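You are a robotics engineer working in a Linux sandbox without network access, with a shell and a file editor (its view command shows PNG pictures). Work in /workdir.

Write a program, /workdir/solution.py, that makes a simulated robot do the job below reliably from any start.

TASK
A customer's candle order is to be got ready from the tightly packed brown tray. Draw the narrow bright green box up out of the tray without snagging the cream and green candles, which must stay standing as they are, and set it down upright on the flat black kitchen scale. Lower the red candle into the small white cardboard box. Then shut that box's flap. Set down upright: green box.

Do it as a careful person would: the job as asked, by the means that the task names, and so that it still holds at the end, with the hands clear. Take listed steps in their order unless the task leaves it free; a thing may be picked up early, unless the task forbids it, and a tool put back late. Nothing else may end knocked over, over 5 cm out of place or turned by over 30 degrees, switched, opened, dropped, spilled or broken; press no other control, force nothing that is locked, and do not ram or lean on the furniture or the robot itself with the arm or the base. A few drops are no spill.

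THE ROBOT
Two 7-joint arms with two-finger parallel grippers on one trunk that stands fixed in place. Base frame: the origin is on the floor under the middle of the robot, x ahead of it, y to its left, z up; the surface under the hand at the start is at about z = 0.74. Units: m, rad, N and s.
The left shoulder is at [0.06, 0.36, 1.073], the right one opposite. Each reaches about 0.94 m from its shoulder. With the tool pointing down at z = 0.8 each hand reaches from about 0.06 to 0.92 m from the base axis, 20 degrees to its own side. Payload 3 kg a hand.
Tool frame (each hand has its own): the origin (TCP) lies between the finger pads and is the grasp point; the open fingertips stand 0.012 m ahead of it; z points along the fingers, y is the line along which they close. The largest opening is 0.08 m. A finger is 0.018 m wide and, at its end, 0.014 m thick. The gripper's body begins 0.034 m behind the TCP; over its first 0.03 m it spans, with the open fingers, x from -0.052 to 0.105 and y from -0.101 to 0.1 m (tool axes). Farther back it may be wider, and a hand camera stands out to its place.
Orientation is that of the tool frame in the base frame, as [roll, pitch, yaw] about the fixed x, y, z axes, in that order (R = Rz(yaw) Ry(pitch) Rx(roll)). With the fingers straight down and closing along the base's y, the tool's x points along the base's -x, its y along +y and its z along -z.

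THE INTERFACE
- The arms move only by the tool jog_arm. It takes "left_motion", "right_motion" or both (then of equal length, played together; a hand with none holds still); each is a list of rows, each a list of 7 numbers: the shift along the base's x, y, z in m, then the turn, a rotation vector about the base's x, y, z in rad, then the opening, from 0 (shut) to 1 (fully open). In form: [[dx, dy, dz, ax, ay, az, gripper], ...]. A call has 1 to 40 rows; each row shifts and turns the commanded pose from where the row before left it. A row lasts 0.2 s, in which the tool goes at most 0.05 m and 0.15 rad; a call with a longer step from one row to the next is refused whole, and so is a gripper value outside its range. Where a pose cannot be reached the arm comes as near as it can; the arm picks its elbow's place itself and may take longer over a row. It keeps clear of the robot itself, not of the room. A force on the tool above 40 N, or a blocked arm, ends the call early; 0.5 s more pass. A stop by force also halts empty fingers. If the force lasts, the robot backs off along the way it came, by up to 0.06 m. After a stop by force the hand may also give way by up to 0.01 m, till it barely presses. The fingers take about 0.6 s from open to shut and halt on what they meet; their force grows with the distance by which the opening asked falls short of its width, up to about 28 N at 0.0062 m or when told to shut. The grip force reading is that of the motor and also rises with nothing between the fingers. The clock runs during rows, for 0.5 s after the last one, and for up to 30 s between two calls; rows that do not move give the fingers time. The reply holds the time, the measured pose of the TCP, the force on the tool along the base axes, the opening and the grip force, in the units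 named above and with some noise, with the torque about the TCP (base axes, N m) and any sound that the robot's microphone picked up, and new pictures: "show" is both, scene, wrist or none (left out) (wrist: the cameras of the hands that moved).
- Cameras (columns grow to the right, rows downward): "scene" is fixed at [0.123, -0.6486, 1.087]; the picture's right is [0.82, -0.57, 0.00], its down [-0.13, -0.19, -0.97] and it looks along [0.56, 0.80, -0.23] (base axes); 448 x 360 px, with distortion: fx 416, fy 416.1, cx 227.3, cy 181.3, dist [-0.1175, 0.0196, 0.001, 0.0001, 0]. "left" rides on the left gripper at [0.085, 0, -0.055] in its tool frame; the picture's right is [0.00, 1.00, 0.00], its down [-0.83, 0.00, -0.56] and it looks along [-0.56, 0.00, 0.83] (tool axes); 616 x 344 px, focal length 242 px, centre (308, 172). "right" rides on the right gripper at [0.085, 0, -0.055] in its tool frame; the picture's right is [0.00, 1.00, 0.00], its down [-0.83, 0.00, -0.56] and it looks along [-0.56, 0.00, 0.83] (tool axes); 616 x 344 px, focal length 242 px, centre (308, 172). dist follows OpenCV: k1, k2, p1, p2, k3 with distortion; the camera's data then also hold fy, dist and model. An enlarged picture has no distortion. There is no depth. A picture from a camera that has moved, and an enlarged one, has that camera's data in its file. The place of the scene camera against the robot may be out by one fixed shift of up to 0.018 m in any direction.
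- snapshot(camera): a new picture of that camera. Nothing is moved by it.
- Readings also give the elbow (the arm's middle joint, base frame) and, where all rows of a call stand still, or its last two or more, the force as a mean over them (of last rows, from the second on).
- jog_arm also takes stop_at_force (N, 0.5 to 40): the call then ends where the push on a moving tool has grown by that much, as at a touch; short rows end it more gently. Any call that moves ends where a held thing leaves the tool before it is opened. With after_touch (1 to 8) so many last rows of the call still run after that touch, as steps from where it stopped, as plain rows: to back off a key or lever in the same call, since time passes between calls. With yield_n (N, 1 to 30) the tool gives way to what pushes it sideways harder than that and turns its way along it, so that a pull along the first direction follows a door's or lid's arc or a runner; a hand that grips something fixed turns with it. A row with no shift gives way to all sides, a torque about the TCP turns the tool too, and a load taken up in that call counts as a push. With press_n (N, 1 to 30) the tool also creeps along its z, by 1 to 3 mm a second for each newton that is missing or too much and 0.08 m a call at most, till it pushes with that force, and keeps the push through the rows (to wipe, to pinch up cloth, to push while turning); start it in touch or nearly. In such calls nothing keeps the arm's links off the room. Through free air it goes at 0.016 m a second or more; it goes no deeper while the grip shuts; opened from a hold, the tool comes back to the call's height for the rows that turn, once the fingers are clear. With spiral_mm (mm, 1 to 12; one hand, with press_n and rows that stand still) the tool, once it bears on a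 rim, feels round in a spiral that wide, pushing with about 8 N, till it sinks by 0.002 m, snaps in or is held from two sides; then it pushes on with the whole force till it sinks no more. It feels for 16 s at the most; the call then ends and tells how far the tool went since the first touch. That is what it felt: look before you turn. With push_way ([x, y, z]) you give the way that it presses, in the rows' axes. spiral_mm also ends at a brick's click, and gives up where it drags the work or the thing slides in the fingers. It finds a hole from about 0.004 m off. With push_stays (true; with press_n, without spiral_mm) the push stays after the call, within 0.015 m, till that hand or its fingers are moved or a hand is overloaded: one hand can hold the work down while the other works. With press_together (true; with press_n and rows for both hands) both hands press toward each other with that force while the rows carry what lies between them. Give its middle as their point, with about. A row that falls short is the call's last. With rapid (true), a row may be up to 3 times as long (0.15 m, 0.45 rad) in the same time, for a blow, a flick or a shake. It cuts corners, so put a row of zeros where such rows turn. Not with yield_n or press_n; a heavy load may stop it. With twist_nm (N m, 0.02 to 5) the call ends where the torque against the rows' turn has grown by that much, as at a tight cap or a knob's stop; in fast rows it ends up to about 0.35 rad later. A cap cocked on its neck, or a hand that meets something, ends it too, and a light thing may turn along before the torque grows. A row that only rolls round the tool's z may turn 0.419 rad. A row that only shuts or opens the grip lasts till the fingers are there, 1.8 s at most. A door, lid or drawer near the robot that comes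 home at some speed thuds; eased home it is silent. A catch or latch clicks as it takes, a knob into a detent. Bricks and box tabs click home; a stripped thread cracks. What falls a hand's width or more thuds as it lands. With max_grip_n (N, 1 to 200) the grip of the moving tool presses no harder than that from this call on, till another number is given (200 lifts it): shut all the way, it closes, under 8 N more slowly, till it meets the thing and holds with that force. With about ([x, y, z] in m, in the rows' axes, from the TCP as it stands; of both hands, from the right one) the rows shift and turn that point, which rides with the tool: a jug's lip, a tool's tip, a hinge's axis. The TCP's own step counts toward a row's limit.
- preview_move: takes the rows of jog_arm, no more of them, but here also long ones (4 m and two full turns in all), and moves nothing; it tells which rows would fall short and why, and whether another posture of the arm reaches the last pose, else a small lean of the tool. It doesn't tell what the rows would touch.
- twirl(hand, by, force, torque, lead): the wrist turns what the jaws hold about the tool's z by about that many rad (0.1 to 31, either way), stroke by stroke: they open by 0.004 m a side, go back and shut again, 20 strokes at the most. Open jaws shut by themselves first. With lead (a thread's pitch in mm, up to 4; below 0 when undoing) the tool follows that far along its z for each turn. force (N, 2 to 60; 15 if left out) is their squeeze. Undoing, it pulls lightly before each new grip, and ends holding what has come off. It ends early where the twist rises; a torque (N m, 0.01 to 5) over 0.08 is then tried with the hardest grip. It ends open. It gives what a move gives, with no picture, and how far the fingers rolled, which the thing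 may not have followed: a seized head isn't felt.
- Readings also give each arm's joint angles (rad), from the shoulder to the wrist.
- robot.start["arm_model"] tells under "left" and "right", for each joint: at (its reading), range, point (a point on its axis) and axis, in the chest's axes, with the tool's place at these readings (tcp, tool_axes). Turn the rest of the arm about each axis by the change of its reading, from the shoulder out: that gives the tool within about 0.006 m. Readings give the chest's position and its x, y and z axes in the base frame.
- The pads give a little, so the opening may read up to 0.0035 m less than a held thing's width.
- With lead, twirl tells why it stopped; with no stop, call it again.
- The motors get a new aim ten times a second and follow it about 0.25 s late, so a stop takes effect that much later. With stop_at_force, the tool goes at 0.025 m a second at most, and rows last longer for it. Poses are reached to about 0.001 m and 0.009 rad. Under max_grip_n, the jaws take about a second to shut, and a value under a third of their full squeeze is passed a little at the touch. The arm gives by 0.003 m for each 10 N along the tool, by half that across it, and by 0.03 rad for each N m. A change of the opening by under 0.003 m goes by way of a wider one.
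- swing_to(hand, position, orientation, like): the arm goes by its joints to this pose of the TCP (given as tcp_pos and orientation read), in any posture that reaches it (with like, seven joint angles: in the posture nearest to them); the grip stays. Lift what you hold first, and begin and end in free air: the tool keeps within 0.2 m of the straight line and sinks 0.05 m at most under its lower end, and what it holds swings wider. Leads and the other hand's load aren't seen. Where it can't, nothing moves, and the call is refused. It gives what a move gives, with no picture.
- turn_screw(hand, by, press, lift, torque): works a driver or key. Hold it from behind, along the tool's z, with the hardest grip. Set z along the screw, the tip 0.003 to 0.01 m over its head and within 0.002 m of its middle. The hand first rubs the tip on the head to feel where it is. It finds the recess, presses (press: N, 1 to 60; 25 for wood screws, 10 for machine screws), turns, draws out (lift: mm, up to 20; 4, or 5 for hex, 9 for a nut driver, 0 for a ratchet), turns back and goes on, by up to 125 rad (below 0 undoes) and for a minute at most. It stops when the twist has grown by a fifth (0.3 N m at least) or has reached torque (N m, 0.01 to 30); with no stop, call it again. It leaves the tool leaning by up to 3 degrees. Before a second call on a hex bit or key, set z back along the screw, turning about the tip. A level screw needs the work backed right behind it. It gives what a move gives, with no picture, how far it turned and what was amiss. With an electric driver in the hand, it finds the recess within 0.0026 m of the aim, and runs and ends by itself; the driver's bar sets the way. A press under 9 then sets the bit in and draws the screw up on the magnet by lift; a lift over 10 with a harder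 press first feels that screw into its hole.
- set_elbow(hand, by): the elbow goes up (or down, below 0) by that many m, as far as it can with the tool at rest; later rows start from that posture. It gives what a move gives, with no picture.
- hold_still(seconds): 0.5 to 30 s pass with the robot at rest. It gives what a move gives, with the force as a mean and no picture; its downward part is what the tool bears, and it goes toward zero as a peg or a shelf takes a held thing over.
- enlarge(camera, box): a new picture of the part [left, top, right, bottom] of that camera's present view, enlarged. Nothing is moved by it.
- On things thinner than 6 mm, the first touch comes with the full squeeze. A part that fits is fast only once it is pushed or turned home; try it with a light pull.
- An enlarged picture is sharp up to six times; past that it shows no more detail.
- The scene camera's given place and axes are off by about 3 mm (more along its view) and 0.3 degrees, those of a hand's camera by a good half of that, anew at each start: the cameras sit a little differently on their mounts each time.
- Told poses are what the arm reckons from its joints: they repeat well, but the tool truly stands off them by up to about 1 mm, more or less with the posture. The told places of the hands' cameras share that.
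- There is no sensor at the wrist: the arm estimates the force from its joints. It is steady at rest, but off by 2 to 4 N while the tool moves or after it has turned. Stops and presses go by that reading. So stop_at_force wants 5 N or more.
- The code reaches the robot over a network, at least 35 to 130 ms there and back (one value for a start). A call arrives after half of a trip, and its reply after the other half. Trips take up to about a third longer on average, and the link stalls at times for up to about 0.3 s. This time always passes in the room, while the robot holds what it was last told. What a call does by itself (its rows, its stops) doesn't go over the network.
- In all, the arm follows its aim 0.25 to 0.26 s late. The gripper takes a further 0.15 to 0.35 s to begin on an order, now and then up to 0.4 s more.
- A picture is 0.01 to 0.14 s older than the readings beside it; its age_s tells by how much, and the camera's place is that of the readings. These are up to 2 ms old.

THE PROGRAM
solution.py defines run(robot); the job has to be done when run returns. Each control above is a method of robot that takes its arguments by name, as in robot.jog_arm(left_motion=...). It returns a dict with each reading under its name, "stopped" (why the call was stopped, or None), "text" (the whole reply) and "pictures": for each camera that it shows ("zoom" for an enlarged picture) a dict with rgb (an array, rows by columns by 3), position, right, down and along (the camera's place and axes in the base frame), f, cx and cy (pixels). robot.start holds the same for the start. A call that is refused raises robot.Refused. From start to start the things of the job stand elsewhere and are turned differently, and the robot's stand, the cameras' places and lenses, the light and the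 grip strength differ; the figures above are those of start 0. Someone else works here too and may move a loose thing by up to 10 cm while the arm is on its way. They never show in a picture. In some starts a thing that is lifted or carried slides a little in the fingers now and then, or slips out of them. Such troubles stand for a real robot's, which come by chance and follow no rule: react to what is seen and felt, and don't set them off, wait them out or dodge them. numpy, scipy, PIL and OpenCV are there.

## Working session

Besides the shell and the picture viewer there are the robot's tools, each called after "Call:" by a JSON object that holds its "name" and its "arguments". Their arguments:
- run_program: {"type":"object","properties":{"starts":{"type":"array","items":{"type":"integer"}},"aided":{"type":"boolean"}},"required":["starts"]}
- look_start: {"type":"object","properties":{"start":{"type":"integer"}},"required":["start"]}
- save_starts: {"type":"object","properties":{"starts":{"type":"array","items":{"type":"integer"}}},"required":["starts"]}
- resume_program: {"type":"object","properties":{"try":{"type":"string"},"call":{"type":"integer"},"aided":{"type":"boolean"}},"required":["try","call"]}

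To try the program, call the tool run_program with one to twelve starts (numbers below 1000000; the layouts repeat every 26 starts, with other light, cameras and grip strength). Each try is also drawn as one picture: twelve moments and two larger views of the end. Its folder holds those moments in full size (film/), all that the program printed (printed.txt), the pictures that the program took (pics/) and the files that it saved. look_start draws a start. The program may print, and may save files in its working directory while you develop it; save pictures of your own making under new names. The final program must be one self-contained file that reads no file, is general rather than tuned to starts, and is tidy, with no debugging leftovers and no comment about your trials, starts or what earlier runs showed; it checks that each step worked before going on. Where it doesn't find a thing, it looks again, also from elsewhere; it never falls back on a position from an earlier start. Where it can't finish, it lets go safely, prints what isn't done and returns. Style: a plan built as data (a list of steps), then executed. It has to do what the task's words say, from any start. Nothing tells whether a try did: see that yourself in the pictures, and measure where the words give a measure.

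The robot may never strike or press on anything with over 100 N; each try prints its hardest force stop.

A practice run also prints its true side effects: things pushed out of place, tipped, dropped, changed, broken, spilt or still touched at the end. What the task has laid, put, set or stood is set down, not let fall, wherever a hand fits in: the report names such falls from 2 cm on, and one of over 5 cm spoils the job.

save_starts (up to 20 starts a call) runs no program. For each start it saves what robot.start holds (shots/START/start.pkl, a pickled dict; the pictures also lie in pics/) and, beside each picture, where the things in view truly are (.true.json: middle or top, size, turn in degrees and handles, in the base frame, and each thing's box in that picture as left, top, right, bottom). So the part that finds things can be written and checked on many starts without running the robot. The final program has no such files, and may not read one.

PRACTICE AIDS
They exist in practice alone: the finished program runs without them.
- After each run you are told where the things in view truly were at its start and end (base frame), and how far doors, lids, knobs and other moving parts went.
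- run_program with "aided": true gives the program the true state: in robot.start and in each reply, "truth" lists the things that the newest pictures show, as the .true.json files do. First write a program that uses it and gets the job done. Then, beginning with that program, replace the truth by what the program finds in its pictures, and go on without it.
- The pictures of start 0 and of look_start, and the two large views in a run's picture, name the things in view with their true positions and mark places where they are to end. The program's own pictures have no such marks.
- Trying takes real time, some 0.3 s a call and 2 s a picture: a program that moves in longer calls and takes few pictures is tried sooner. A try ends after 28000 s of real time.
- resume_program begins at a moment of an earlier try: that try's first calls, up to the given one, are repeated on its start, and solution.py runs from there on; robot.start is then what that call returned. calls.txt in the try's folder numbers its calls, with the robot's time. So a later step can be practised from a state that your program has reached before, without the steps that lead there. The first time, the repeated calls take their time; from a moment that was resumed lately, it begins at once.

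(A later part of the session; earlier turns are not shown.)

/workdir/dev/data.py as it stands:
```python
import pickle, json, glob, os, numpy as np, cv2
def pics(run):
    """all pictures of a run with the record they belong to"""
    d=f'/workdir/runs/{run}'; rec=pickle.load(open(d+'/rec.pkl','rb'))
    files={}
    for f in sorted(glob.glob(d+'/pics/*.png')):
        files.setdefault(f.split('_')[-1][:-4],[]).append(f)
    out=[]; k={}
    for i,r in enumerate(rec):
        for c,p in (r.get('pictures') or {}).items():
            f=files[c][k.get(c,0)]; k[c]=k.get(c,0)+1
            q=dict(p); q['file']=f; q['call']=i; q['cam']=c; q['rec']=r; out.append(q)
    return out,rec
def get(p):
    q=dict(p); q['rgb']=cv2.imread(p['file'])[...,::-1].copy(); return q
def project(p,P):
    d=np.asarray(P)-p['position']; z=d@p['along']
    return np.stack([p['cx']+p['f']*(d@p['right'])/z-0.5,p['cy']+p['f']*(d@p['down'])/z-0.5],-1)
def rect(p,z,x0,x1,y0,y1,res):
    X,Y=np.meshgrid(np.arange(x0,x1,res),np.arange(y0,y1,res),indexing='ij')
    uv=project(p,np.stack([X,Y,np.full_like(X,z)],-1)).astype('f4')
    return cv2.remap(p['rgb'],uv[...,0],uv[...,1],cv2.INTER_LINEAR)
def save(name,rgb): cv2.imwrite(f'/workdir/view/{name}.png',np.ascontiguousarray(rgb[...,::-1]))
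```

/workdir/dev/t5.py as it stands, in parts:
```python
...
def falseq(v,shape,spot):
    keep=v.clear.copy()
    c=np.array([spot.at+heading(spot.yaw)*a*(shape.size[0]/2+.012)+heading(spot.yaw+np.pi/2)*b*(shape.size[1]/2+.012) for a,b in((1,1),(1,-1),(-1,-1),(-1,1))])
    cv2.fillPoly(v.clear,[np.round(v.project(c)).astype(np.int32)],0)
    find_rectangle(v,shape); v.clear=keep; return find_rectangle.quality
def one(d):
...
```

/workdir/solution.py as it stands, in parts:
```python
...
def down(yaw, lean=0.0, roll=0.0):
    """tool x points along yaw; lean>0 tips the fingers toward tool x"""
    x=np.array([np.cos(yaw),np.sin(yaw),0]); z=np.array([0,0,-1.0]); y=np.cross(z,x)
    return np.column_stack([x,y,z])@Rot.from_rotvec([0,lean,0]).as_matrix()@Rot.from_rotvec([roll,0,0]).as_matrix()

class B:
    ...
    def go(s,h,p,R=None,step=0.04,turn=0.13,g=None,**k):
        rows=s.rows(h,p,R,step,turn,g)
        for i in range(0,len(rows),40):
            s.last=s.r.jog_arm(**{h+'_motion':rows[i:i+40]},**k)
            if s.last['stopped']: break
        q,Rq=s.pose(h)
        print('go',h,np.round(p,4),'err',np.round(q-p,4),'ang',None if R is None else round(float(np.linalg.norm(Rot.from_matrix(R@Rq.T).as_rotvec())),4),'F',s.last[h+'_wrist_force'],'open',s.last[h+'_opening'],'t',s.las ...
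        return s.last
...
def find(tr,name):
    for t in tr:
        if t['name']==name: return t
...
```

View /workdir/view/m.png

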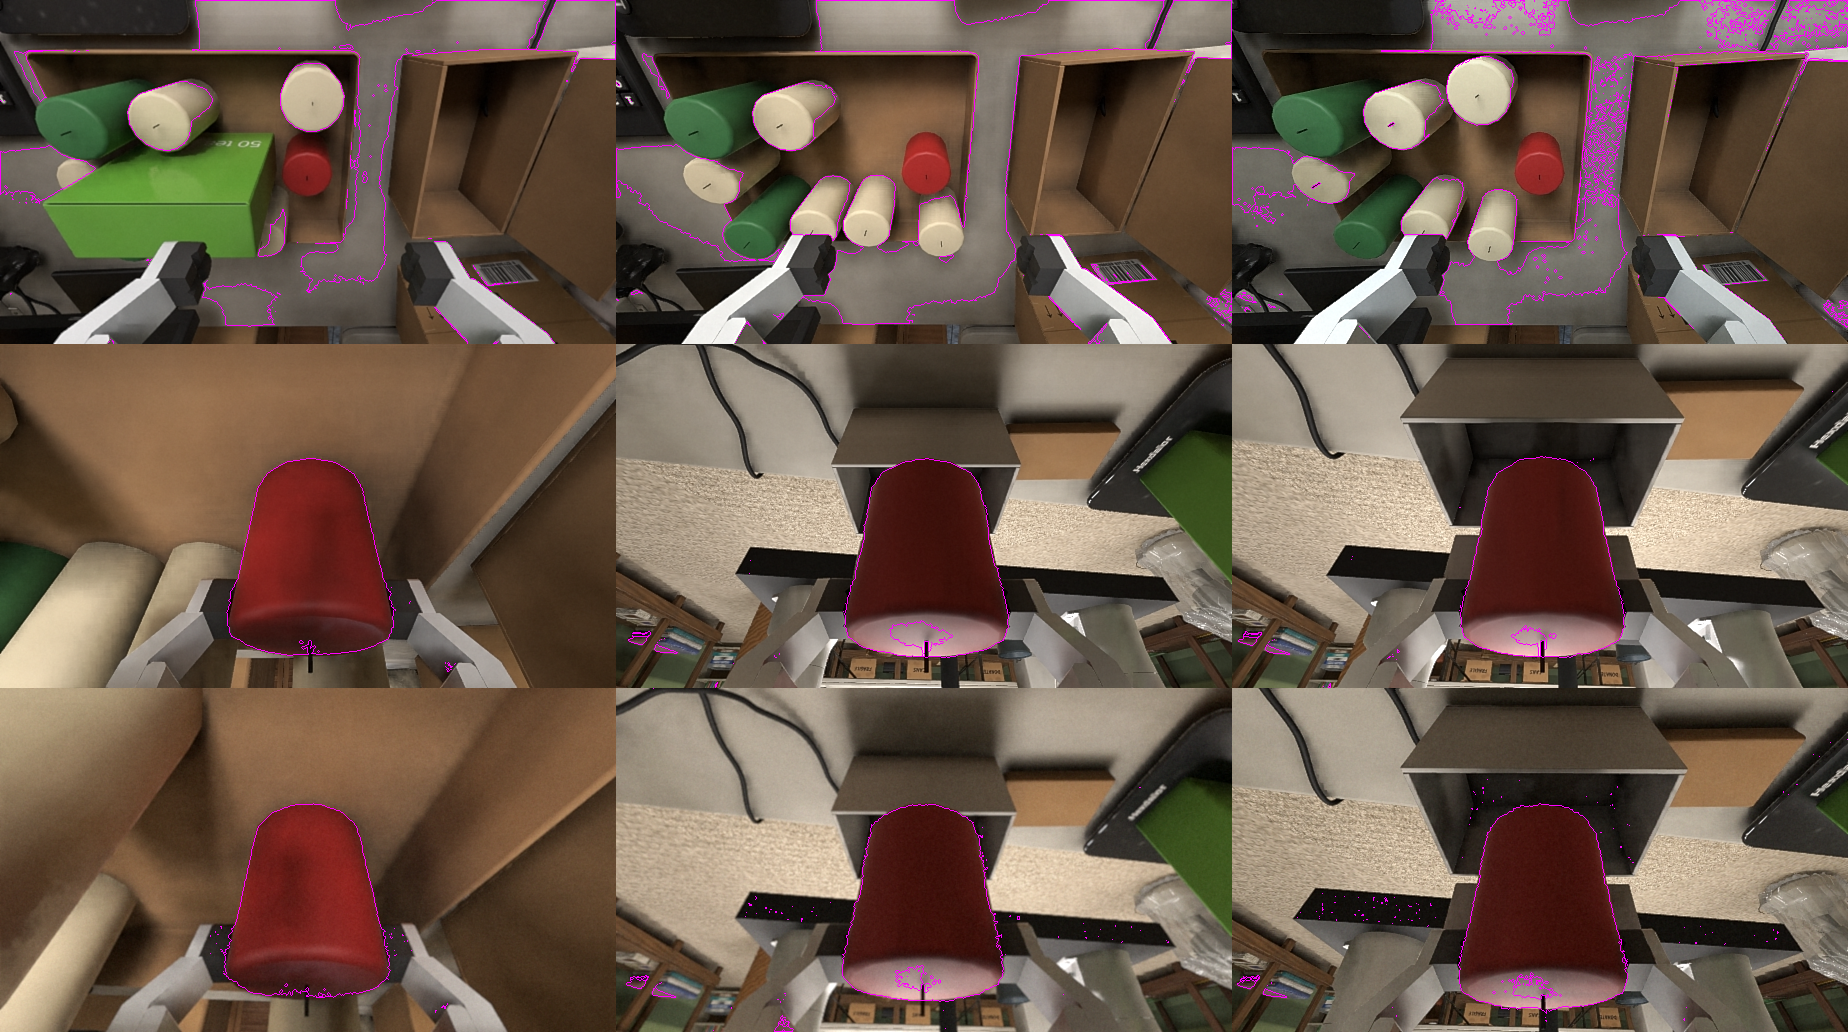

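```bash
cd /workdir && cat > src/a_head.py <<'E'
"""Get a candle order ready: green box onto the scale, red candle into the white box, flap shut.

The job is the list PLAN at the end of this file. Each step finds its things in the pictures of
the hand cameras, acts, and checks the result; a step that is upset starts over with a new look.
"""
from collections import namedtuple
from itertools import product

import cv2
import numpy as np
from scipy.optimize import least_squares
from scipy.spatial.transform import Rotation

UP = np.array([0.0, 0.0, 1.0])
DEGREE = np.pi / 180

# The things of the job (m).
TABLE = 0.74
TRAY_FLOOR = TABLE + 0.004
TRAY_RIM = TABLE + 0.05
GREEN_BOX = np.array([0.16, 0.06, 0.165])
CANDLE_RADIUS = 0.03
RED_HEIGHT = 0.07
CREAM_TOP = TRAY_FLOOR + 0.09
GREEN_CANDLE_TOP = TRAY_FLOOR + 0.11
WICK = 0.01
SCALE = np.array([0.22, 0.17])
SCALE_TOP = TABLE + 0.018
BOX_OPENING = np.array([0.079, 0.129])
BOX_FLOOR = TABLE + 0.003
BOX_RIM = TABLE + 0.085
CARD = 0.003
HINGE_BACK = 0.0425
HINGE_HEIGHT = TABLE + 0.09
FLAP_LENGTH = 0.071

# The hand (m, tool axes) and the arm.
FULL_OPENING = 0.08
FINGERTIP = 0.012
FINGER_WIDTH = 0.018
PALM_BACK = 0.034
PALM_WIDTH = 0.04
CAMERA = np.array([0.085, 0.0, -0.055])
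CAMERA_TILT = 34 * DEGREE
SHOULDERS = {"left": np.array([0.06, 0.36, 1.073]), "right": np.array([0.06, -0.36, 1.073])}
MIDDLE_YAW = {"left": 110 * DEGREE, "right": 250 * DEGREE}
WRIST_BACK = 0.207
WRIST_OFFSET = 0.088
ARM_LENGTH = 0.719

# Colours: ranges of hue (degrees), saturation and value.
LIME = ((68, 102), (0.42, 1.0), (0.06, 1.0))
RED = ((-14, 12), (0.55, 1.0), (0.07, 1.0))
GLOSSY_RED = ((-20, 13), (0.2, 1.0), (0.04, 1.0))
CREAM = ((22, 70), (0.04, 0.42), (0.35, 1.0))
DARK_GREEN = ((95, 165), (0.28, 1.0), (0.08, 1.0))

Pose = namedtuple("Pose", "at axes")
Spot = namedtuple("Spot", "at yaw")
Aim = namedtuple("Aim", "at yaw lean")


class Setback(Exception):
    """Something went otherwise than planned; the step may start over."""


# ---------------------------------------------------------------- geometry

def heading(yaw):
    return np.array([np.cos(yaw), np.sin(yaw), 0.0])


def turn(vector):
    return Rotation.from_rotvec(vector).as_matrix()


def wrapped(angle, period=2 * np.pi):
    return (angle + period / 2) % period - period / 2


def nearest(angle, to, period=2 * np.pi):
    return to + wrapped(angle - to, period)


def at_height(point, z):
    return np.array([point[0], point[1], z])


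def apart(a, b):
    """Level distance between two points."""
    return float(np.hypot(a[0] - b[0], a[1] - b[1]))


def yaw_of(vector):
    return float(np.arctan2(vector[1], vector[0]))


def tool_axes(yaw, lean):
    """Fingers down with the hand's camera toward yaw; a lean above zero lowers the camera."""
    return turn(UP * yaw) @ np.diag([1.0, -1.0, -1.0]) @ turn([0.0, -lean, 0.0])


def raised(aim, by):
    return aim._replace(at=aim.at + UP * by)


def viewing(camera, yaw, tilt):
    """The aim that puts the camera at a place, looking away from yaw by tilt from straight down."""
    lean = tilt - CAMERA_TILT
    return Aim(np.asarray(camera) - tool_axes(yaw, lean) @ CAMERA, yaw, lean)


def facing(target, yaw, tilt, distance):
    return viewing(target + distance * (heading(yaw) * np.sin(tilt) + UP * np.cos(tilt)), yaw, tilt)


def cuboid(size, bevel=0.0012):
    corners = np.array(list(product((-1, 1), repeat=3)))
    return np.vstack([corners * (size / 2 - bevel * (1 - axis)) for axis in np.eye(3)])


def cylinder(radius, height, bevel=0.0015):
    ring = np.array([heading(a) for a in np.linspace(0, 2 * np.pi, 32, endpoint=False)])
    return np.vstack([ring * (radius - inset) + side * UP * (height / 2 - bevel + inset)
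                      for side in (-1, 1) for inset in (0.0, bevel)])


GREEN_SOLID = cuboid(GREEN_BOX)
RED_SOLID = cylinder(CANDLE_RADIUS, RED_HEIGHT)


E
cat > src/b_vision.py <<'E'
# ---------------------------------------------------------------- pictures

class View:
    """One picture of a hand camera, with the means to relate it to the room."""

    FINGER_ROW = 232

    def __init__(self, picture):
        rgb = cv2.GaussianBlur(picture["rgb"].astype(np.float32) / 255, (0, 0), 0.6)
        self.position = np.asarray(picture["position"], float)
        lens = np.array([[picture["f"], 0, picture["cx"] - 0.5],
                         [0, picture["f"], picture["cy"] - 0.5], [0, 0, 1]])
        self.camera = lens @ np.array([picture["right"], picture["down"], picture["along"]])
        self.hsv = cv2.cvtColor(rgb, cv2.COLOR_RGB2HSV)
        self.shade = np.log(rgb.mean(axis=2) + 0.04)
        self.height, self.width = self.shade.shape
        self.clear = np.zeros_like(self.shade)
        self.clear[:self.FINGER_ROW] = 1

    def colour(self, ranges):
        (low, high), (pale, rich), (dark, bright) = ranges
        hue, saturation, value = self.hsv.transpose(2, 0, 1)
        return (((hue - low) % 360 <= high - low) & (saturation >= pale) & (saturation <= rich)
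                & (value >= dark) & (value <= bright)).astype(np.uint8)

    def project(self, points):
        p = (np.asarray(points) - self.position) @ self.camera.T
        return p[..., :2] / np.maximum(p[..., 2:], 0.004)

    def meet(self, mask, z):
        """Where the ray through the middle of a patch meets the level z, if within the arms' reach."""
        row, column = np.argwhere(mask).mean(axis=0)
        ray = np.linalg.solve(self.camera, [column, row, 1.0])
        point = self.position + ray * (z - self.position[2]) / min(ray[2], -1e-6)
        return point if 0.2 < point[0] < 1.0 and abs(point[1]) < 0.55 else None

    def sample(self, image, pixels):
        pixels = pixels.astype(np.float32)
        return cv2.remap(image, pixels[None, :, 0], pixels[None, :, 1], cv2.INTER_LINEAR)[0]

    def flatten(self, image, spot, cells, step):
        """The image as a map of the spot's level: rows run along its yaw, columns to the left."""
        ahead, left = heading(spot.yaw) * step, heading(spot.yaw + np.pi / 2) * step
        corner = spot.at - ahead * cells[0] - left * cells[1] - self.position
        warp = self.camera @ np.column_stack([left, ahead, corner])
        return cv2.warpPerspective(image.astype(np.float32), warp, (2 * cells[1] + 1, 2 * cells[0] + 1),
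                                   flags=cv2.INTER_LINEAR | cv2.WARP_INVERSE_MAP)


def softened(contrast, scale):
    return contrast / (np.abs(contrast) + scale)


def widened(mask, size):
    return cv2.dilate(mask, np.ones((size, size), np.uint8))


def patches(mask, least, thinnest=3):
    """The larger connected parts of a mask, largest first."""
    mask = cv2.morphologyEx(mask, cv2.MORPH_OPEN, np.ones((thinnest, thinnest), np.uint8))
    _, labels, stats, _ = cv2.connectedComponentsWithStats(mask)
    areas = stats[1:, cv2.CC_STAT_AREA]
    return [(labels == 1 + k).astype(np.uint8) for k in np.argsort(-areas)[:3] if areas[k] >= least]


def lime_patches(view):
    """Bright green patches, without the green candles' dim flanks that take on their colour."""
    found = []
    for rough in patches(view.colour(LIME), 400):
        hue, _, value = np.median(view.hsv[rough > 0], axis=0)
        lit = view.colour(((hue - 13, hue + 7), (0.27, 1.0), (0.58 * value, 1.0)))
        shaded = view.colour(((hue - 6, hue + 3), (0.48, 0.72), (0.3 * value, 1.0)))
        parts = patches((lit | shaded) & widened(rough, 9), rough.sum() / 12, 5)
        found += [sum(parts)] if parts else []
    return found


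def red_patches(view):
    return patches(view.colour(RED), 80)


def glossy_red_patches(view):
    """The red candle from close by, where the glare on its top belongs to it."""
    return patches(view.colour(GLOSSY_RED), 2000, 5)


# ---------------------------------------------------------------- the green box and the candles

def outline_of(view, solid, pose):
    pixels = view.project(pose.at + solid @ pose.axes.T).astype(np.float32)
    return cv2.convexHull(pixels)[:, 0].astype(float)


def beyond(outline, points):
    """How far each point lies outside a convex outline, in pixels; below zero inside it."""
    sides = np.roll(outline, -1, axis=0) - outline
    normals = sides[:, ::-1] * (1, -1) / (np.linalg.norm(sides, axis=1, keepdims=True) + 1e-9)
    return (points @ normals.T - (normals * outline).sum(axis=1)).max(axis=1)


def fit_solid(view, mask, solid, pose_of, start, firmness):
    """Lay a solid's outline round a patch, of which other things may hide parts.

    pose_of makes a pose from the numbers that are fitted. Returns those numbers and how well the
    patch bears the outline out, from 0 to 1.
    """
    contours, _ = cv2.findContours(mask, cv2.RETR_EXTERNAL, cv2.CHAIN_APPROX_NONE)
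    edge = np.vstack(contours)[:, 0].astype(float)
    edge = edge[((edge > 1) & (edge < (view.width - 2, view.height - 2))).all(axis=1)]
    start = numbers = np.asarray(start, float)
    if len(edge) < 20:
        return numbers, 0.0
    points = edge[::max(1, len(edge) // 200)]

    def misfit(values, leeway):
        gap = beyond(outline_of(view, solid, pose_of(values)), points) + 0.5
        gap = gap / (1 + (gap / leeway) ** 2) ** np.where(gap > 0, 0.25, 0.5)
        return np.concatenate([gap, firmness * (values - start)])

    def slope(values, leeway):
        return np.column_stack([(misfit(values + d, leeway) - misfit(values - d, leeway)) / 2e-4
                                for d in 1e-4 * np.eye(len(values))])

    for leeway in (10.0, 1.5):
        numbers = least_squares(misfit, numbers, slope, args=(leeway,), x_scale=0.01, max_nfev=15).x
    outline = outline_of(view, solid, pose_of(numbers))
    corners = [np.round(np.clip(outline, -1e4, 1e4)).astype(np.int32)]
    drawn = cv2.polylines(np.zeros_like(mask), corners, True, 1)
    filled = cv2.fillPoly(np.zeros_like(mask), corners, 1)
    tolerance = max(1.8, np.sqrt(mask.sum()) / 50)
    borne_out = (np.abs(beyond(outline, edge) + 0.5) < tolerance).sum() / max(drawn.sum(), 1)
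    covered = (mask & filled).sum() / max(filled.sum(), 1)
    spilled = (mask > filled).sum() / mask.sum()
    return numbers, float((min(borne_out, 1.0) + covered) / 2 - 3 * spilled)


def find_solid(view, masks, solid, stances, least):
    """The best fit of a resting solid. A stance is (height of its middle, axes, yaws to try)."""
    best, quality = None, least
    for mask, (z, axes, yaws), hidden in product(masks, stances, (0.0, 0.5)):
        guess = view.meet(mask, z + hidden * (z - TABLE))
        if guess is None:
            continue

        def pose_of(numbers, z=z, axes=axes):
            return Pose(at_height(numbers, z), turn(UP * numbers[2] * 10) @ axes)

        for yaw in yaws:
            numbers, fit = fit_solid(view, mask, solid, pose_of, [guess[0], guess[1], yaw / 10], 1.0)
            if fit > quality:
                best, quality = pose_of(numbers), fit
    NOTE("solid", quality)  #DEV
    return best


def find_green_box(view, near=None, floor=None):
    """Middle and long direction of the green box, standing in the tray or on the scale."""
    floors = [TRAY_FLOOR if floor is None else floor]
    yaws = DEGREE * np.arange(-90, 90, 45)
    pose = find_solid(view, lime_patches(view), GREEN_SOLID,
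                      [(z + GREEN_BOX[2] / 2, np.eye(3), yaws) for z in floors], 0.45)
    return pose and Spot(pose.at, yaw_of(pose.axes[:, 0]))


def find_red_candle(view, near=None):
    """Middle of the red candle; its yaw is None while it stands, else that of its axis."""
    masks = red_patches(view)
    standing = (TRAY_FLOOR + RED_HEIGHT / 2, np.eye(3), [0.0])
    lying = (TRAY_FLOOR + CANDLE_RADIUS, turn([0, np.pi / 2, 0]), DEGREE * np.arange(-90, 90, 45))
    pose = (find_solid(view, masks, RED_SOLID, [standing], 0.8)
            or find_solid(view, masks, RED_SOLID, [standing, lying], 0.45))
    return pose and Spot(pose.at, None if pose.axes[2, 2] > 0.5 else yaw_of(pose.axes[:, 2]))


def find_candles(view, around):
    """Tops of the cream and the green candles near a point."""
    step, cells, tops = 0.002, (100, 100), []
    radius = CANDLE_RADIUS / step
    rows, columns = np.mgrid[-18:19, -18:19]
    distance = np.hypot(rows, columns) + 1e-6
    disc = (distance < radius - 2) / (distance < radius - 2).sum()
    ring = np.exp(-(distance - radius + 0.3) ** 2)
    ring /= ring.sum() * distance ** 2
    for colour, z in ((CREAM, CREAM_TOP), (DARK_GREEN, GREEN_CANDLE_TOP)):
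        spot = Spot(at_height(around, z), 0.0)
        filled = cv2.filter2D(view.flatten(view.colour(colour), spot, cells, step), -1, disc)
        ahead, left = np.gradient(view.flatten(view.shade, spot, cells, step))
        strength = np.hypot(ahead, left) + 1e-6
        weight = softened(strength, 0.04) / strength ** 2
        rim = (cv2.filter2D((ahead ** 2 - left ** 2) * weight, -1, ring * (rows ** 2 - columns ** 2))
               + cv2.filter2D(2 * ahead * left * weight, -1, ring * 2 * rows * columns))
        score = rim * (filled > 0.8)
        while score.max() > 0.33:
            row, column = np.unravel_index(score.argmax(), score.shape)
            tops.append(spot.at + step * np.array([row - cells[0], column - cells[1], 0]))
            cv2.circle(score, (int(column), int(row)), int(1.7 * radius), 0, -1)
    return tops


# ---------------------------------------------------------------- the scale and the white box

def dark_within(inside, on, outside):
    return softened(outside - inside, 0.25)


def bright_rim(inside, on, outside):
    return softened(on - inside, 0.12) * (0.75 + 0.25 * softened(on - outside, 0.06))


Rectangle = namedtuple("Rectangle", "size z edge gap")
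SCALE_SHAPE = Rectangle(SCALE, SCALE_TOP - 0.005, dark_within, 0.007)
RIM_SHAPE = Rectangle(BOX_OPENING + CARD, BOX_RIM, bright_rim, 0.0035)


def rectangle_scores(view, usable, shape, spot, leeway, step, if_hidden):
    """For the rectangle tried all round the spot: how well all four of its sides show."""
    span, gap = round(leeway / step), round(shape.gap / step)
    half = np.round(shape.size / 2 / step).astype(int)
    cells = half + span + gap
    shade = view.flatten(view.shade, spot, cells, step)
    valid = view.flatten(usable, spot, cells, step) > 0.99
    score = 1.0
    for axis, side in product((0, 1), (-1, 1)):
        inside, outside = np.roll(shade, side * gap, axis), np.roll(shade, -side * gap, axis)
        seen = np.roll(valid, gap, axis) & np.roll(valid, -gap, axis)
        contrast = np.where(seen, shape.edge(inside, shade, outside), np.float32(if_hidden))
        length = int(0.88 * half[1 - axis]) * 2 + 1
        row, column = cells + side * half * (np.arange(2) == axis)
        mean = cv2.blur(contrast, (length, 1) if axis == 0 else (1, length))
        score = score * np.maximum(mean[row - span:row + span + 1, column - span:column + span + 1], 0.03)
    return score ** 0.25


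def find_rectangle(view, shape, near):
    """A level rectangle: in full view anywhere on the table, or partly hidden about where it was."""
    usable = view.clear * (1 - widened(view.colour(LIME) | view.colour(RED), 5))
    if near is None:
        spot, if_hidden, wide = Spot(np.array([0.6, 0.0, shape.z]), 0.0), 0.0, (90, 2.5, 0.45)
    else:
        spot, if_hidden, wide = near, 0.25, (40, 2.0, 0.13)
    for (sweep, pitch, leeway), step in ((wide, shape.gap / 2), ((2.4, 0.4, shape.gap), shape.gap / 7)):
        quality, at = 0.0, spot.at
        for yaw in spot.yaw + DEGREE * np.arange(-sweep, sweep + pitch / 2, pitch):
            score = rectangle_scores(view, usable, shape, Spot(at, yaw), leeway, step, if_hidden)
            if score.max() > quality:
                row, column = np.array(np.unravel_index(score.argmax(), score.shape)) - len(score) // 2
                middle = at + step * (row * heading(yaw) + column * heading(yaw + np.pi / 2))
                spot, quality = Spot(middle, yaw), score.max()
    NOTE("rectangle", quality)  #DEV
    return spot if quality > 0.45 else None


def find_scale(view, near=None):
    """Middle and long direction of the scale."""
    return find_rectangle(view, SCALE_SHAPE, near)


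def find_white_box(view, near=None):
    """Middle of the open box's rim; its yaw points from the hinge across the opening."""
    rim = find_rectangle(view, RIM_SHAPE, near)
    if rim is None or near is not None:
        return rim
    either = [Spot(rim.at, wrapped(rim.yaw + half_turn)) for half_turn in (0.0, np.pi)]
    return max(either, key=lambda box: find_flap(view, box, 70, 130)[1])


def hinge_of(box):
    return at_height(box.at - heading(box.yaw) * HINGE_BACK, HINGE_HEIGHT)


def flap_contrast(view, box, angle):
    """How well the picture bears out the bright lip and the sides of a flap at this angle."""
    toward, across = heading(box.yaw), heading(box.yaw + np.pi / 2) * BOX_OPENING[1] / 2
    hinge = hinge_of(box)
    lip = hinge + FLAP_LENGTH * (toward * np.cos(angle) + UP * np.sin(angle))

    def rises(a, b, off):
        points = a + np.linspace(0.08, 0.92, 24)[:, None] * (b - a)
        pixels = view.project(points)
        normal = view.project(points + 0.01 * off) - pixels
        normal /= np.linalg.norm(normal, axis=1, keepdims=True) + 1e-9
        profile = np.array([view.sample(view.shade, pixels + k * normal) for k in range(-3, 4)])
        return softened(profile[:-2] - profile[2:], 0.1) * view.sample(view.clear, pixels)

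    sides = [np.abs(rises(hinge + side, lip + side, side)).mean(axis=1).max() for side in (across, -across)]
    return (2 * rises(lip - across, lip + across, toward).mean(axis=1).max() + sum(sides)) / 4


def find_flap(view, box, low=0, high=140):
    """The flap's angle (zero is shut) and how clearly it shows."""
    angles = DEGREE * np.arange(low, high + 1, 2)
    contrasts = [flap_contrast(view, box, angle) for angle in angles]
    NOTE("flap", angles[np.argmax(contrasts)] / DEGREE, max(contrasts))  #DEV
    return angles[np.argmax(contrasts)], max(contrasts)


E
cat > src/c_arms.py <<'E'
# ---------------------------------------------------------------- the hands

class Load:
    """A thing between the pads, where it can slide and swivel but not go sideways."""

    def __init__(self, hand, thing, middle):
        tool = hand.tool
        self.hand, self.thing, self.taken_at = hand, thing, hand.aim
        self.gripped = Pose(tool.axes.T @ (middle - tool.at), tool.axes.T @ turn(UP * hand.aim.yaw))
        self.slide = np.zeros(3)
        self.at_first = self.measure()

    def in_tool(self, slide):
        """The thing's pose in the tool frame after a slide of (along x, along z, swivel / 20)."""
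        swivel = turn([0.0, slide[2] * 20, 0.0])
        return Pose(swivel @ self.gripped.at + [slide[0], 0.0, slide[1]], swivel @ self.gripped.axes)

    def measure(self):
        view, tool = self.hand.look(), self.hand.tool

        def pose_of(slide):
            held = self.in_tool(slide)
            return Pose(tool.at + tool.axes @ held.at, tool.axes @ held.axes)

        for mask in self.thing.patches(view)[:1]:
            slide, fit = fit_solid(view, mask, self.thing.solid, pose_of, self.slide, 300.0)
            NOTE("held", fit, slide * [1000, 1000, 20 / DEGREE])  #DEV
            if fit > 0.5:
                return slide
        return None

    def update(self):
        """See how far the thing has slid since it was gripped."""
        now = self.measure()
        if now is not None and self.at_first is not None:
            self.slide = now - self.at_first

    @property
    def upright_lean(self):
        return self.taken_at.lean + self.slide[2] * 20

    def aim_over(self, point, yaw, lean):
        """The aim at which the thing is centred on the point and just touches its level."""
        held, axes = self.in_tool(self.slide), tool_axes(yaw, lean)
        corners = (held.at + self.thing.solid @ held.axes.T) @ axes.T
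        return Aim(point - at_height(axes @ held.at, corners[:, 2].min()), yaw, lean)


class Hand:
    """One arm with its gripper and its camera."""

    TURN_PER_ROW = 0.12
    ROWS_PER_CALL = 40
    THINNEST_LOAD = 0.045

    def __init__(self, robot, side):
        self.robot, self.side, self.readings = robot, side, robot.start
        self.opening, self.load = FULL_OPENING, None

    @property
    def tool(self):
        return Pose(np.array(self.readings[self.side + "_tcp_pos"]),
                    Rotation.from_euler("xyz", self.readings[self.side + "_orientation"]).as_matrix())

    @property
    def aim(self):
        at, axes = self.tool
        return Aim(at, self.within_turn(yaw_of(axes[:, 1]) + np.pi / 2), -np.arcsin(axes[2, 0]))

    @property
    def width(self):
        return self.readings[self.side + "_opening"]

    def within_turn(self, yaw, period=2 * np.pi):
        return nearest(yaw, MIDDLE_YAW[self.side], period)

    def reach_to_spare(self, aim):
        along = tool_axes(aim.yaw, aim.lean)[:, 2]
        wrist = aim.at - WRIST_BACK * along - SHOULDERS[self.side]
        return ARM_LENGTH - np.hypot(np.linalg.norm(np.cross(wrist, along)) - WRIST_OFFSET, wrist @ along)

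    def look(self):
        return View(self.robot.snapshot(camera=self.side)["pictures"][self.side])

    def jog(self, steps, **options):
        """Play rows of shift and turn; returns why they were stopped, or None."""
        rows = [[*map(float, step), self.opening / FULL_OPENING] for step in steps]
        for first in range(0, len(rows), self.ROWS_PER_CALL):
            motion = {self.side + "_motion": rows[first:first + self.ROWS_PER_CALL]}
            self.readings = self.robot.jog_arm(**motion, **options)
            if self.readings["stopped"]:
                break
        if self.load and self.width < self.THINNEST_LOAD:
            lost, self.load = self.load, None
            raise Setback(f"the {lost.thing.name} has slipped out of the fingers")
        return self.readings["stopped"]

    def steps_through(self, aims, pace):
        poses, last = [self.tool], self.aim
        for aim in aims:
            aim = aim._replace(yaw=self.within_turn(aim.yaw))
            angle = np.hypot(aim.yaw - last.yaw, aim.lean - last.lean)
            count = int(np.ceil(max(np.linalg.norm(aim.at - last.at) / pace, angle / self.TURN_PER_ROW) - 0.05))
            for share in np.linspace(0, 1, count + 1)[1:]:
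                at, yaw, lean = (a + share * (b - a) for a, b in zip(last, aim))
                poses.append(Pose(at, tool_axes(yaw, lean)))
            last = aim
        return [np.r_[b.at - a.at, Rotation.from_matrix(b.axes @ a.axes.T).as_rotvec()]
                for a, b in zip(poses, poses[1:])]

    def move(self, *aims, pace=0.035):
        """Go through free air from aim to aim, pace metres to a row, and come to rest."""
        stopped = self.jog(self.steps_through(aims, pace) + [np.zeros(6)])
        if stopped:
            raise Setback(f"the {self.side} arm was stopped: {stopped}")
        if np.linalg.norm(self.tool.at - aims[-1].at) > 0.008:
            raise Setback(f"the {self.side} hand falls short of its aim")

    def travel(self, aim, pace=0.035):
        """Go to an aim by way of the higher of the two levels."""
        now = self.aim
        level = max(now.at[2], aim.at[2])
        self.move(raised(now, level - now.at[2]), raised(aim, level - aim.at[2]), aim, pace=pace)

    def rise_to(self, z, pace=0.02):
        if self.tool.at[2] < z:
            self.move(raised(self.aim, z - self.tool.at[2]), pace=pace)

    def feel(self, aim, pace, force):
        """Go slowly toward an aim; tells whether something was touched on the way."""
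        return bool(self.jog(self.steps_through([aim], pace) + [np.zeros(6)], stop_at_force=force))

    def open_to(self, opening):
        self.opening, self.load = opening, None
        self.jog(np.zeros((5, 6)))

    def take(self, thing, middle):
        self.open_to(0.0)
        if abs(self.width - thing.width) > 0.006:
            raise Setback(f"the fingers have not closed on the {thing.name}")
        self.load = Load(self, thing, middle)

    def set_down(self, aim, opening):
        """Lower the load till it rests, which it should at the aim, and let go."""
        for _ in range(2):
            if not self.feel(raised(aim, -0.009), 0.003, 6):
                raise Setback(f"nothing is under the {self.load.thing.name}")
            NOTE("touch", 1000 * (self.tool.at[2] - aim.at[2]))  #DEV
            if self.tool.at[2] - aim.at[2] < 0.008:
                return self.open_to(opening)
        raise Setback(f"something is in the way of the {self.load.thing.name}")


E
cat > src/d_steps.py <<'E'
# ---------------------------------------------------------------- keeping track of the things

Thing = namedtuple("Thing", "name find patches solid width", defaults=(None, None, None))
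GREEN = Thing("green box", find_green_box, lime_patches, GREEN_SOLID, GREEN_BOX[1])
CANDLE = Thing("red candle", find_red_candle, glossy_red_patches, RED_SOLID, 2 * CANDLE_RADIUS)
KITCHEN_SCALE = Thing("scale", find_scale)
WHITE_BOX = Thing("white box", find_white_box)

# Where each hand's camera surveys the table from, one place after the other: x, y and tilt.
SURVEY_HEIGHT = 1.2
SURVEYS = {
    "right": [(0.45, -0.12, 18), (0.55, -0.22, 18), (0.38, -0.25, 10), (0.56, -0.08, 30)],
    "left": [(0.55, 0.14, 4), (0.5, 0.1, 28), (0.46, 0.26, 4), (0.6, 0.05, 10), (0.38, 0.12, 10)],
}
RESTS = {"right": (0.4, -0.33, 16), "left": (0.38, 0.3, 16)}
CLEAR_HEIGHT = 1.0


def survey_aim(x, y, tilt):
    return viewing([x, y, SURVEY_HEIGHT], np.pi, tilt * DEGREE)


class Job:
    """The two hands, and where their cameras have last seen the things."""

    def __init__(self, robot):
        self.left, self.right = Hand(robot, "left"), Hand(robot, "right")
        self.places = {}

    def locate(self, thing, hand):
        """A thing's place; if it isn't known, the hand looks from one viewpoint after the other."""
        for viewpoint in SURVEYS[hand.side]:
            if self.places.get(thing.name) is None:
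                hand.travel(survey_aim(*viewpoint))
                self.places[thing.name] = thing.find(hand.look())
                NOTE("locate", thing.name, self.places[thing.name])  #DEV
        if self.places[thing.name] is None:
            raise Setback(f"the {thing.name} is nowhere to be seen")
        return self.places[thing.name]

    def sight(self, thing, view, leeway=np.inf):
        """A thing's place in a new picture; a setback if it has shifted by more than the leeway."""
        before = self.places[thing.name]
        now = self.places[thing.name] = thing.find(view, before)
        NOTE("sight", thing.name, now)  #DEV
        if now is None:
            raise Setback(f"the {thing.name} is no longer where it was")
        turned = 0.0 if None in (now.yaw, before.yaw) else abs(wrapped(now.yaw - before.yaw, np.pi))
        if apart(now.at, before.at) + 0.06 * turned > leeway:
            raise Setback(f"the {thing.name} has been moved")
        return now


def lift_hands(job):
    """Bring both hands up and back, away from whatever stands on the table."""
    for hand in (job.left, job.right):
        at = hand.tool.at
        hand.move(hand.aim._replace(at=np.array([min(at[0], 0.47), at[1], max(at[2], 1.17)])))
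    job.left.travel(survey_aim(*RESTS["left"]))


# ---------------------------------------------------------------- the green box

def green_grasp(hand, box):
    """Across the middle of the top, leaning no more than the arm's reach asks for."""
    yaw = hand.within_turn(box.yaw, np.pi)
    for lean in DEGREE * np.arange(0, 31, 5):
        depth = PALM_BACK * np.cos(lean) - PALM_WIDTH / 2 * np.sin(lean) - 0.006
        grasp = Aim(box.at + UP * (GREEN_BOX[2] / 2 - depth), yaw, lean)
        if min(hand.reach_to_spare(grasp), hand.reach_to_spare(raised(grasp, 0.13))) > 0.02:
            break
    return grasp


def watch_scale(job):
    """Put the left camera where it sees the scale from the side, past the right hand."""
    scale = job.locate(KITCHEN_SCALE, job.left if job.right.load else job.right)
    job.left.travel(facing(scale.at, 115 * DEGREE, 42 * DEGREE, 0.5))


def grip_green_box(job):
    hand = job.right
    box = job.locate(GREEN, hand)
    for height, back, leeway in ((0.14, 0.02, np.inf), (0.09, 0.01, 0.015), (0.045, 0.0, 0.008)):
        grasp = green_grasp(hand, box)
        hand.travel(raised(grasp._replace(at=grasp.at + back * heading(grasp.yaw)), height))
        box = job.sight(GREEN, hand.look(), leeway)
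    if hand.feel(green_grasp(hand, box), 0.005, 8):
        raise Setback("the fingers touched something beside the green box")
    job.places[GREEN.name] = None
    hand.take(GREEN, box.at)


def draw_up_green_box(job):
    """Straight up, till the box's foot is above the candles even if it has slid."""
    hand, load = job.right, job.right.load
    hand.rise_to(load.taken_at.at[2] + 0.015, pace=0.004)
    for _ in range(2):
        clear = load.aim_over(UP * (GREEN_CANDLE_TOP + WICK + 0.008), hand.aim.yaw, hand.aim.lean)
        hand.rise_to(clear.at[2], pace=0.01)
        load.update()


def set_green_box_on_scale(job):
    hand, load = job.right, job.right.load
    watch_scale(job)
    scale = job.sight(KITCHEN_SCALE, job.left.look())

    def standing():
        return load.aim_over(at_height(scale.at, SCALE_TOP), nearest(scale.yaw, load.taken_at.yaw, np.pi),
                             load.upright_lean)

    over_candles = GREEN_CANDLE_TOP + WICK + 0.025 - SCALE_TOP
    above = raised(standing(), over_candles)
    hand.move(hand.aim._replace(at=at_height(0.9 * hand.tool.at + 0.1 * above.at, above.at[2])), above, pace=0.025)
    scale = job.sight(KITCHEN_SCALE, job.left.look(), 0.025)
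    load.update()
    hand.travel(raised(standing(), 0.03), pace=0.02)
    load.update()
    hand.set_down(standing(), FULL_OPENING)


def check_green_box(job):
    hand, scale = job.right, job.places[KITCHEN_SCALE.name]
    hand.move(raised(hand.aim, 0.05), raised(hand.aim._replace(at=hand.tool.at + 0.02 * heading(hand.aim.yaw)), 0.15),
              pace=0.02)
    box = find_green_box(hand.look(), floor=SCALE_TOP)
    NOTE("check green", box)  #DEV
    if box is None or apart(box.at, scale.at) > 0.035:
        raise Setback("the green box does not stand on the scale")
    hand.travel(survey_aim(*RESTS["right"]))


# ---------------------------------------------------------------- the red candle

# This lean keeps the back of the hand off the open flap; the depth keeps the palm above the rim.
CANDLE_LEAN = 15 * DEGREE
CANDLE_DEPTH = 0.012

# Points on the underside of the open hand: palm, the block behind it, camera and fingers.
HAND_POINTS = np.array([
    *product((-0.02, 0.0, 0.02), np.linspace(-0.102, 0.102, 21), [-PALM_BACK]),
    *product((-0.052, -0.036), (-0.016, 0.0, 0.016), [-0.043]),
    *[(x, y, z) for x, z in ((0.075, -0.06), (0.085, -0.053), (0.094, -0.047), (0.102, -0.058), (0.11, -0.07))
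      for y in (-0.013, 0.0, 0.013)],
    *product((-0.01, 0.01), (-0.062, -0.052, -0.04, 0.04, 0.052, 0.062), [FINGERTIP]),
])


def room_for_hand(aim, tops):
    """The least distance between the hand at this aim and the candles with these tops."""
    points = aim.at + HAND_POINTS @ tool_axes(aim.yaw, aim.lean).T
    room = 0.02
    for top in tops:
        beside = np.linalg.norm(points[:, :2] - top[:2], axis=1) - CANDLE_RADIUS
        room = min(room, np.maximum(beside, points[:, 2] - top[2]).min())
    return room


def candle_grasp(hand, candle, tops):
    """Round the candle's upper end, turned to where its neighbours leave the most room."""
    at = candle.at + UP * (RED_HEIGHT / 2 - CANDLE_DEPTH)
    grasps = [Aim(at, yaw, CANDLE_LEAN) for yaw in DEGREE * np.arange(80, 261, 2)]
    return max(grasps, key=lambda grasp: min(room_for_hand(grasp, tops), hand.reach_to_spare(grasp))
               - 0.002 * abs(grasp.yaw - np.pi))


def inspect_white_box(job):
    hand = job.left
    box = job.locate(WHITE_BOX, hand)
    hand.travel(facing(box.at + 0.015 * heading(box.yaw), np.pi, 0.0, 0.28))
    view = hand.look()
    box = job.sight(WHITE_BOX, view, 0.05)
    if find_flap(view, box, 50, 140)[0] < 80 * DEGREE:
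        raise Setback("the flap is not open wide enough")


def grip_red_candle(job):
    hand = job.left
    candle = job.locate(CANDLE, hand)
    hand.travel(viewing(candle.at + [-0.11, 0.0, 0.29], np.pi, 29 * DEGREE))
    view = hand.look()
    candle = job.sight(CANDLE, view, 0.05)
    if candle.yaw is not None:
        raise Setback("the red candle has fallen over")
    tops = find_candles(view, candle.at)
    grasp = candle_grasp(hand, candle, tops)
    NOTE("grasp", grasp.yaw / DEGREE, room_for_hand(grasp, tops), hand.reach_to_spare(grasp), len(tops))  #DEV
    for height in (0.11, 0.05):
        hand.travel(raised(grasp, height), pace=0.025)
        job.sight(CANDLE, hand.look(), 0.008)
    # Wide open, a finger would land on the tray's rim: narrow the grip for the last of the way.
    for opening, aim in ((FULL_OPENING, grasp._replace(at=at_height(grasp.at, TRAY_RIM + 0.019))), (0.065, grasp)):
        if opening != hand.opening:
            hand.open_to(opening)
        if hand.feel(aim, 0.005, 6):
            raise Setback("the hand touched something beside the red candle")
    job.places[CANDLE.name] = None
    hand.take(CANDLE, candle.at)


def lift_red_candle(job):
    hand, load = job.left, job.left.load
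    hand.rise_to(load.taken_at.at[2] + 0.015, pace=0.004)
    hand.rise_to(load.aim_over(UP * (GREEN_CANDLE_TOP + WICK + 0.012), 0.0, CANDLE_LEAN).at[2], pace=0.012)
    load.update()


def lower_candle_into_box(job):
    hand, load = job.left, job.left.load
    box = job.locate(WHITE_BOX, hand)

    def standing():
        return load.aim_over(at_height(box.at + 0.002 * heading(box.yaw), BOX_FLOOR), box.yaw, CANDLE_LEAN)

    over_flap = HINGE_HEIGHT + FLAP_LENGTH + 0.03 - BOX_FLOOR
    above = raised(standing(), over_flap)
    halfway = Aim(at_height((hand.tool.at + above.at) / 2, above.at[2]),
                  (hand.aim.yaw + hand.within_turn(above.yaw)) / 2, CANDLE_LEAN)
    hand.move(halfway, above, pace=0.025)
    box = job.sight(WHITE_BOX, hand.look(), 0.02)
    load.update()
    hand.travel(raised(standing(), BOX_RIM + 0.02 - BOX_FLOOR), pace=0.02)
    box = job.sight(WHITE_BOX, hand.look(), 0.008)
    load.update()
    hand.move(raised(standing(), BOX_RIM + 0.012 - BOX_FLOOR), pace=0.005)
    hand.set_down(standing(), 0.072)


def check_red_candle(job):
    hand, box = job.left, job.places[WHITE_BOX.name]
    hand.rise_to(HINGE_HEIGHT + FLAP_LENGTH + 0.03, pace=0.012)
    hand.travel(facing(box.at, box.yaw, 12 * DEGREE, 0.24))
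    view = hand.look()
    box = job.sight(WHITE_BOX, view)
    middles = [view.meet(mask, BOX_FLOOR + RED_HEIGHT) for mask in red_patches(view)]
    if not any(middle is not None and (np.abs(turn(-UP * box.yaw) @ (middle - box.at))[:2] < BOX_OPENING / 2).all()
               for middle in middles):
        raise Setback("the red candle is not in the white box")


# ---------------------------------------------------------------- the flap

def behind_flap(box, angle):
    """The aim at which the fingertips lie against the outside of the flap, near its lip."""
    toward = heading(box.yaw)
    along, outward = toward * np.cos(angle) + UP * np.sin(angle), UP * np.cos(angle) - toward * np.sin(angle)
    touch = hinge_of(box) + along * (FLAP_LENGTH - 0.015) + outward * CARD
    return Aim(touch - toward * FINGER_WIDTH / 2 + UP * FINGERTIP, box.yaw, 0.0)


def shut_flap(job):
    hand = job.left
    box = job.locate(WHITE_BOX, hand)
    hand.opening = FULL_OPENING / 2
    hand.travel(facing(box.at, box.yaw, 12 * DEGREE, 0.24))
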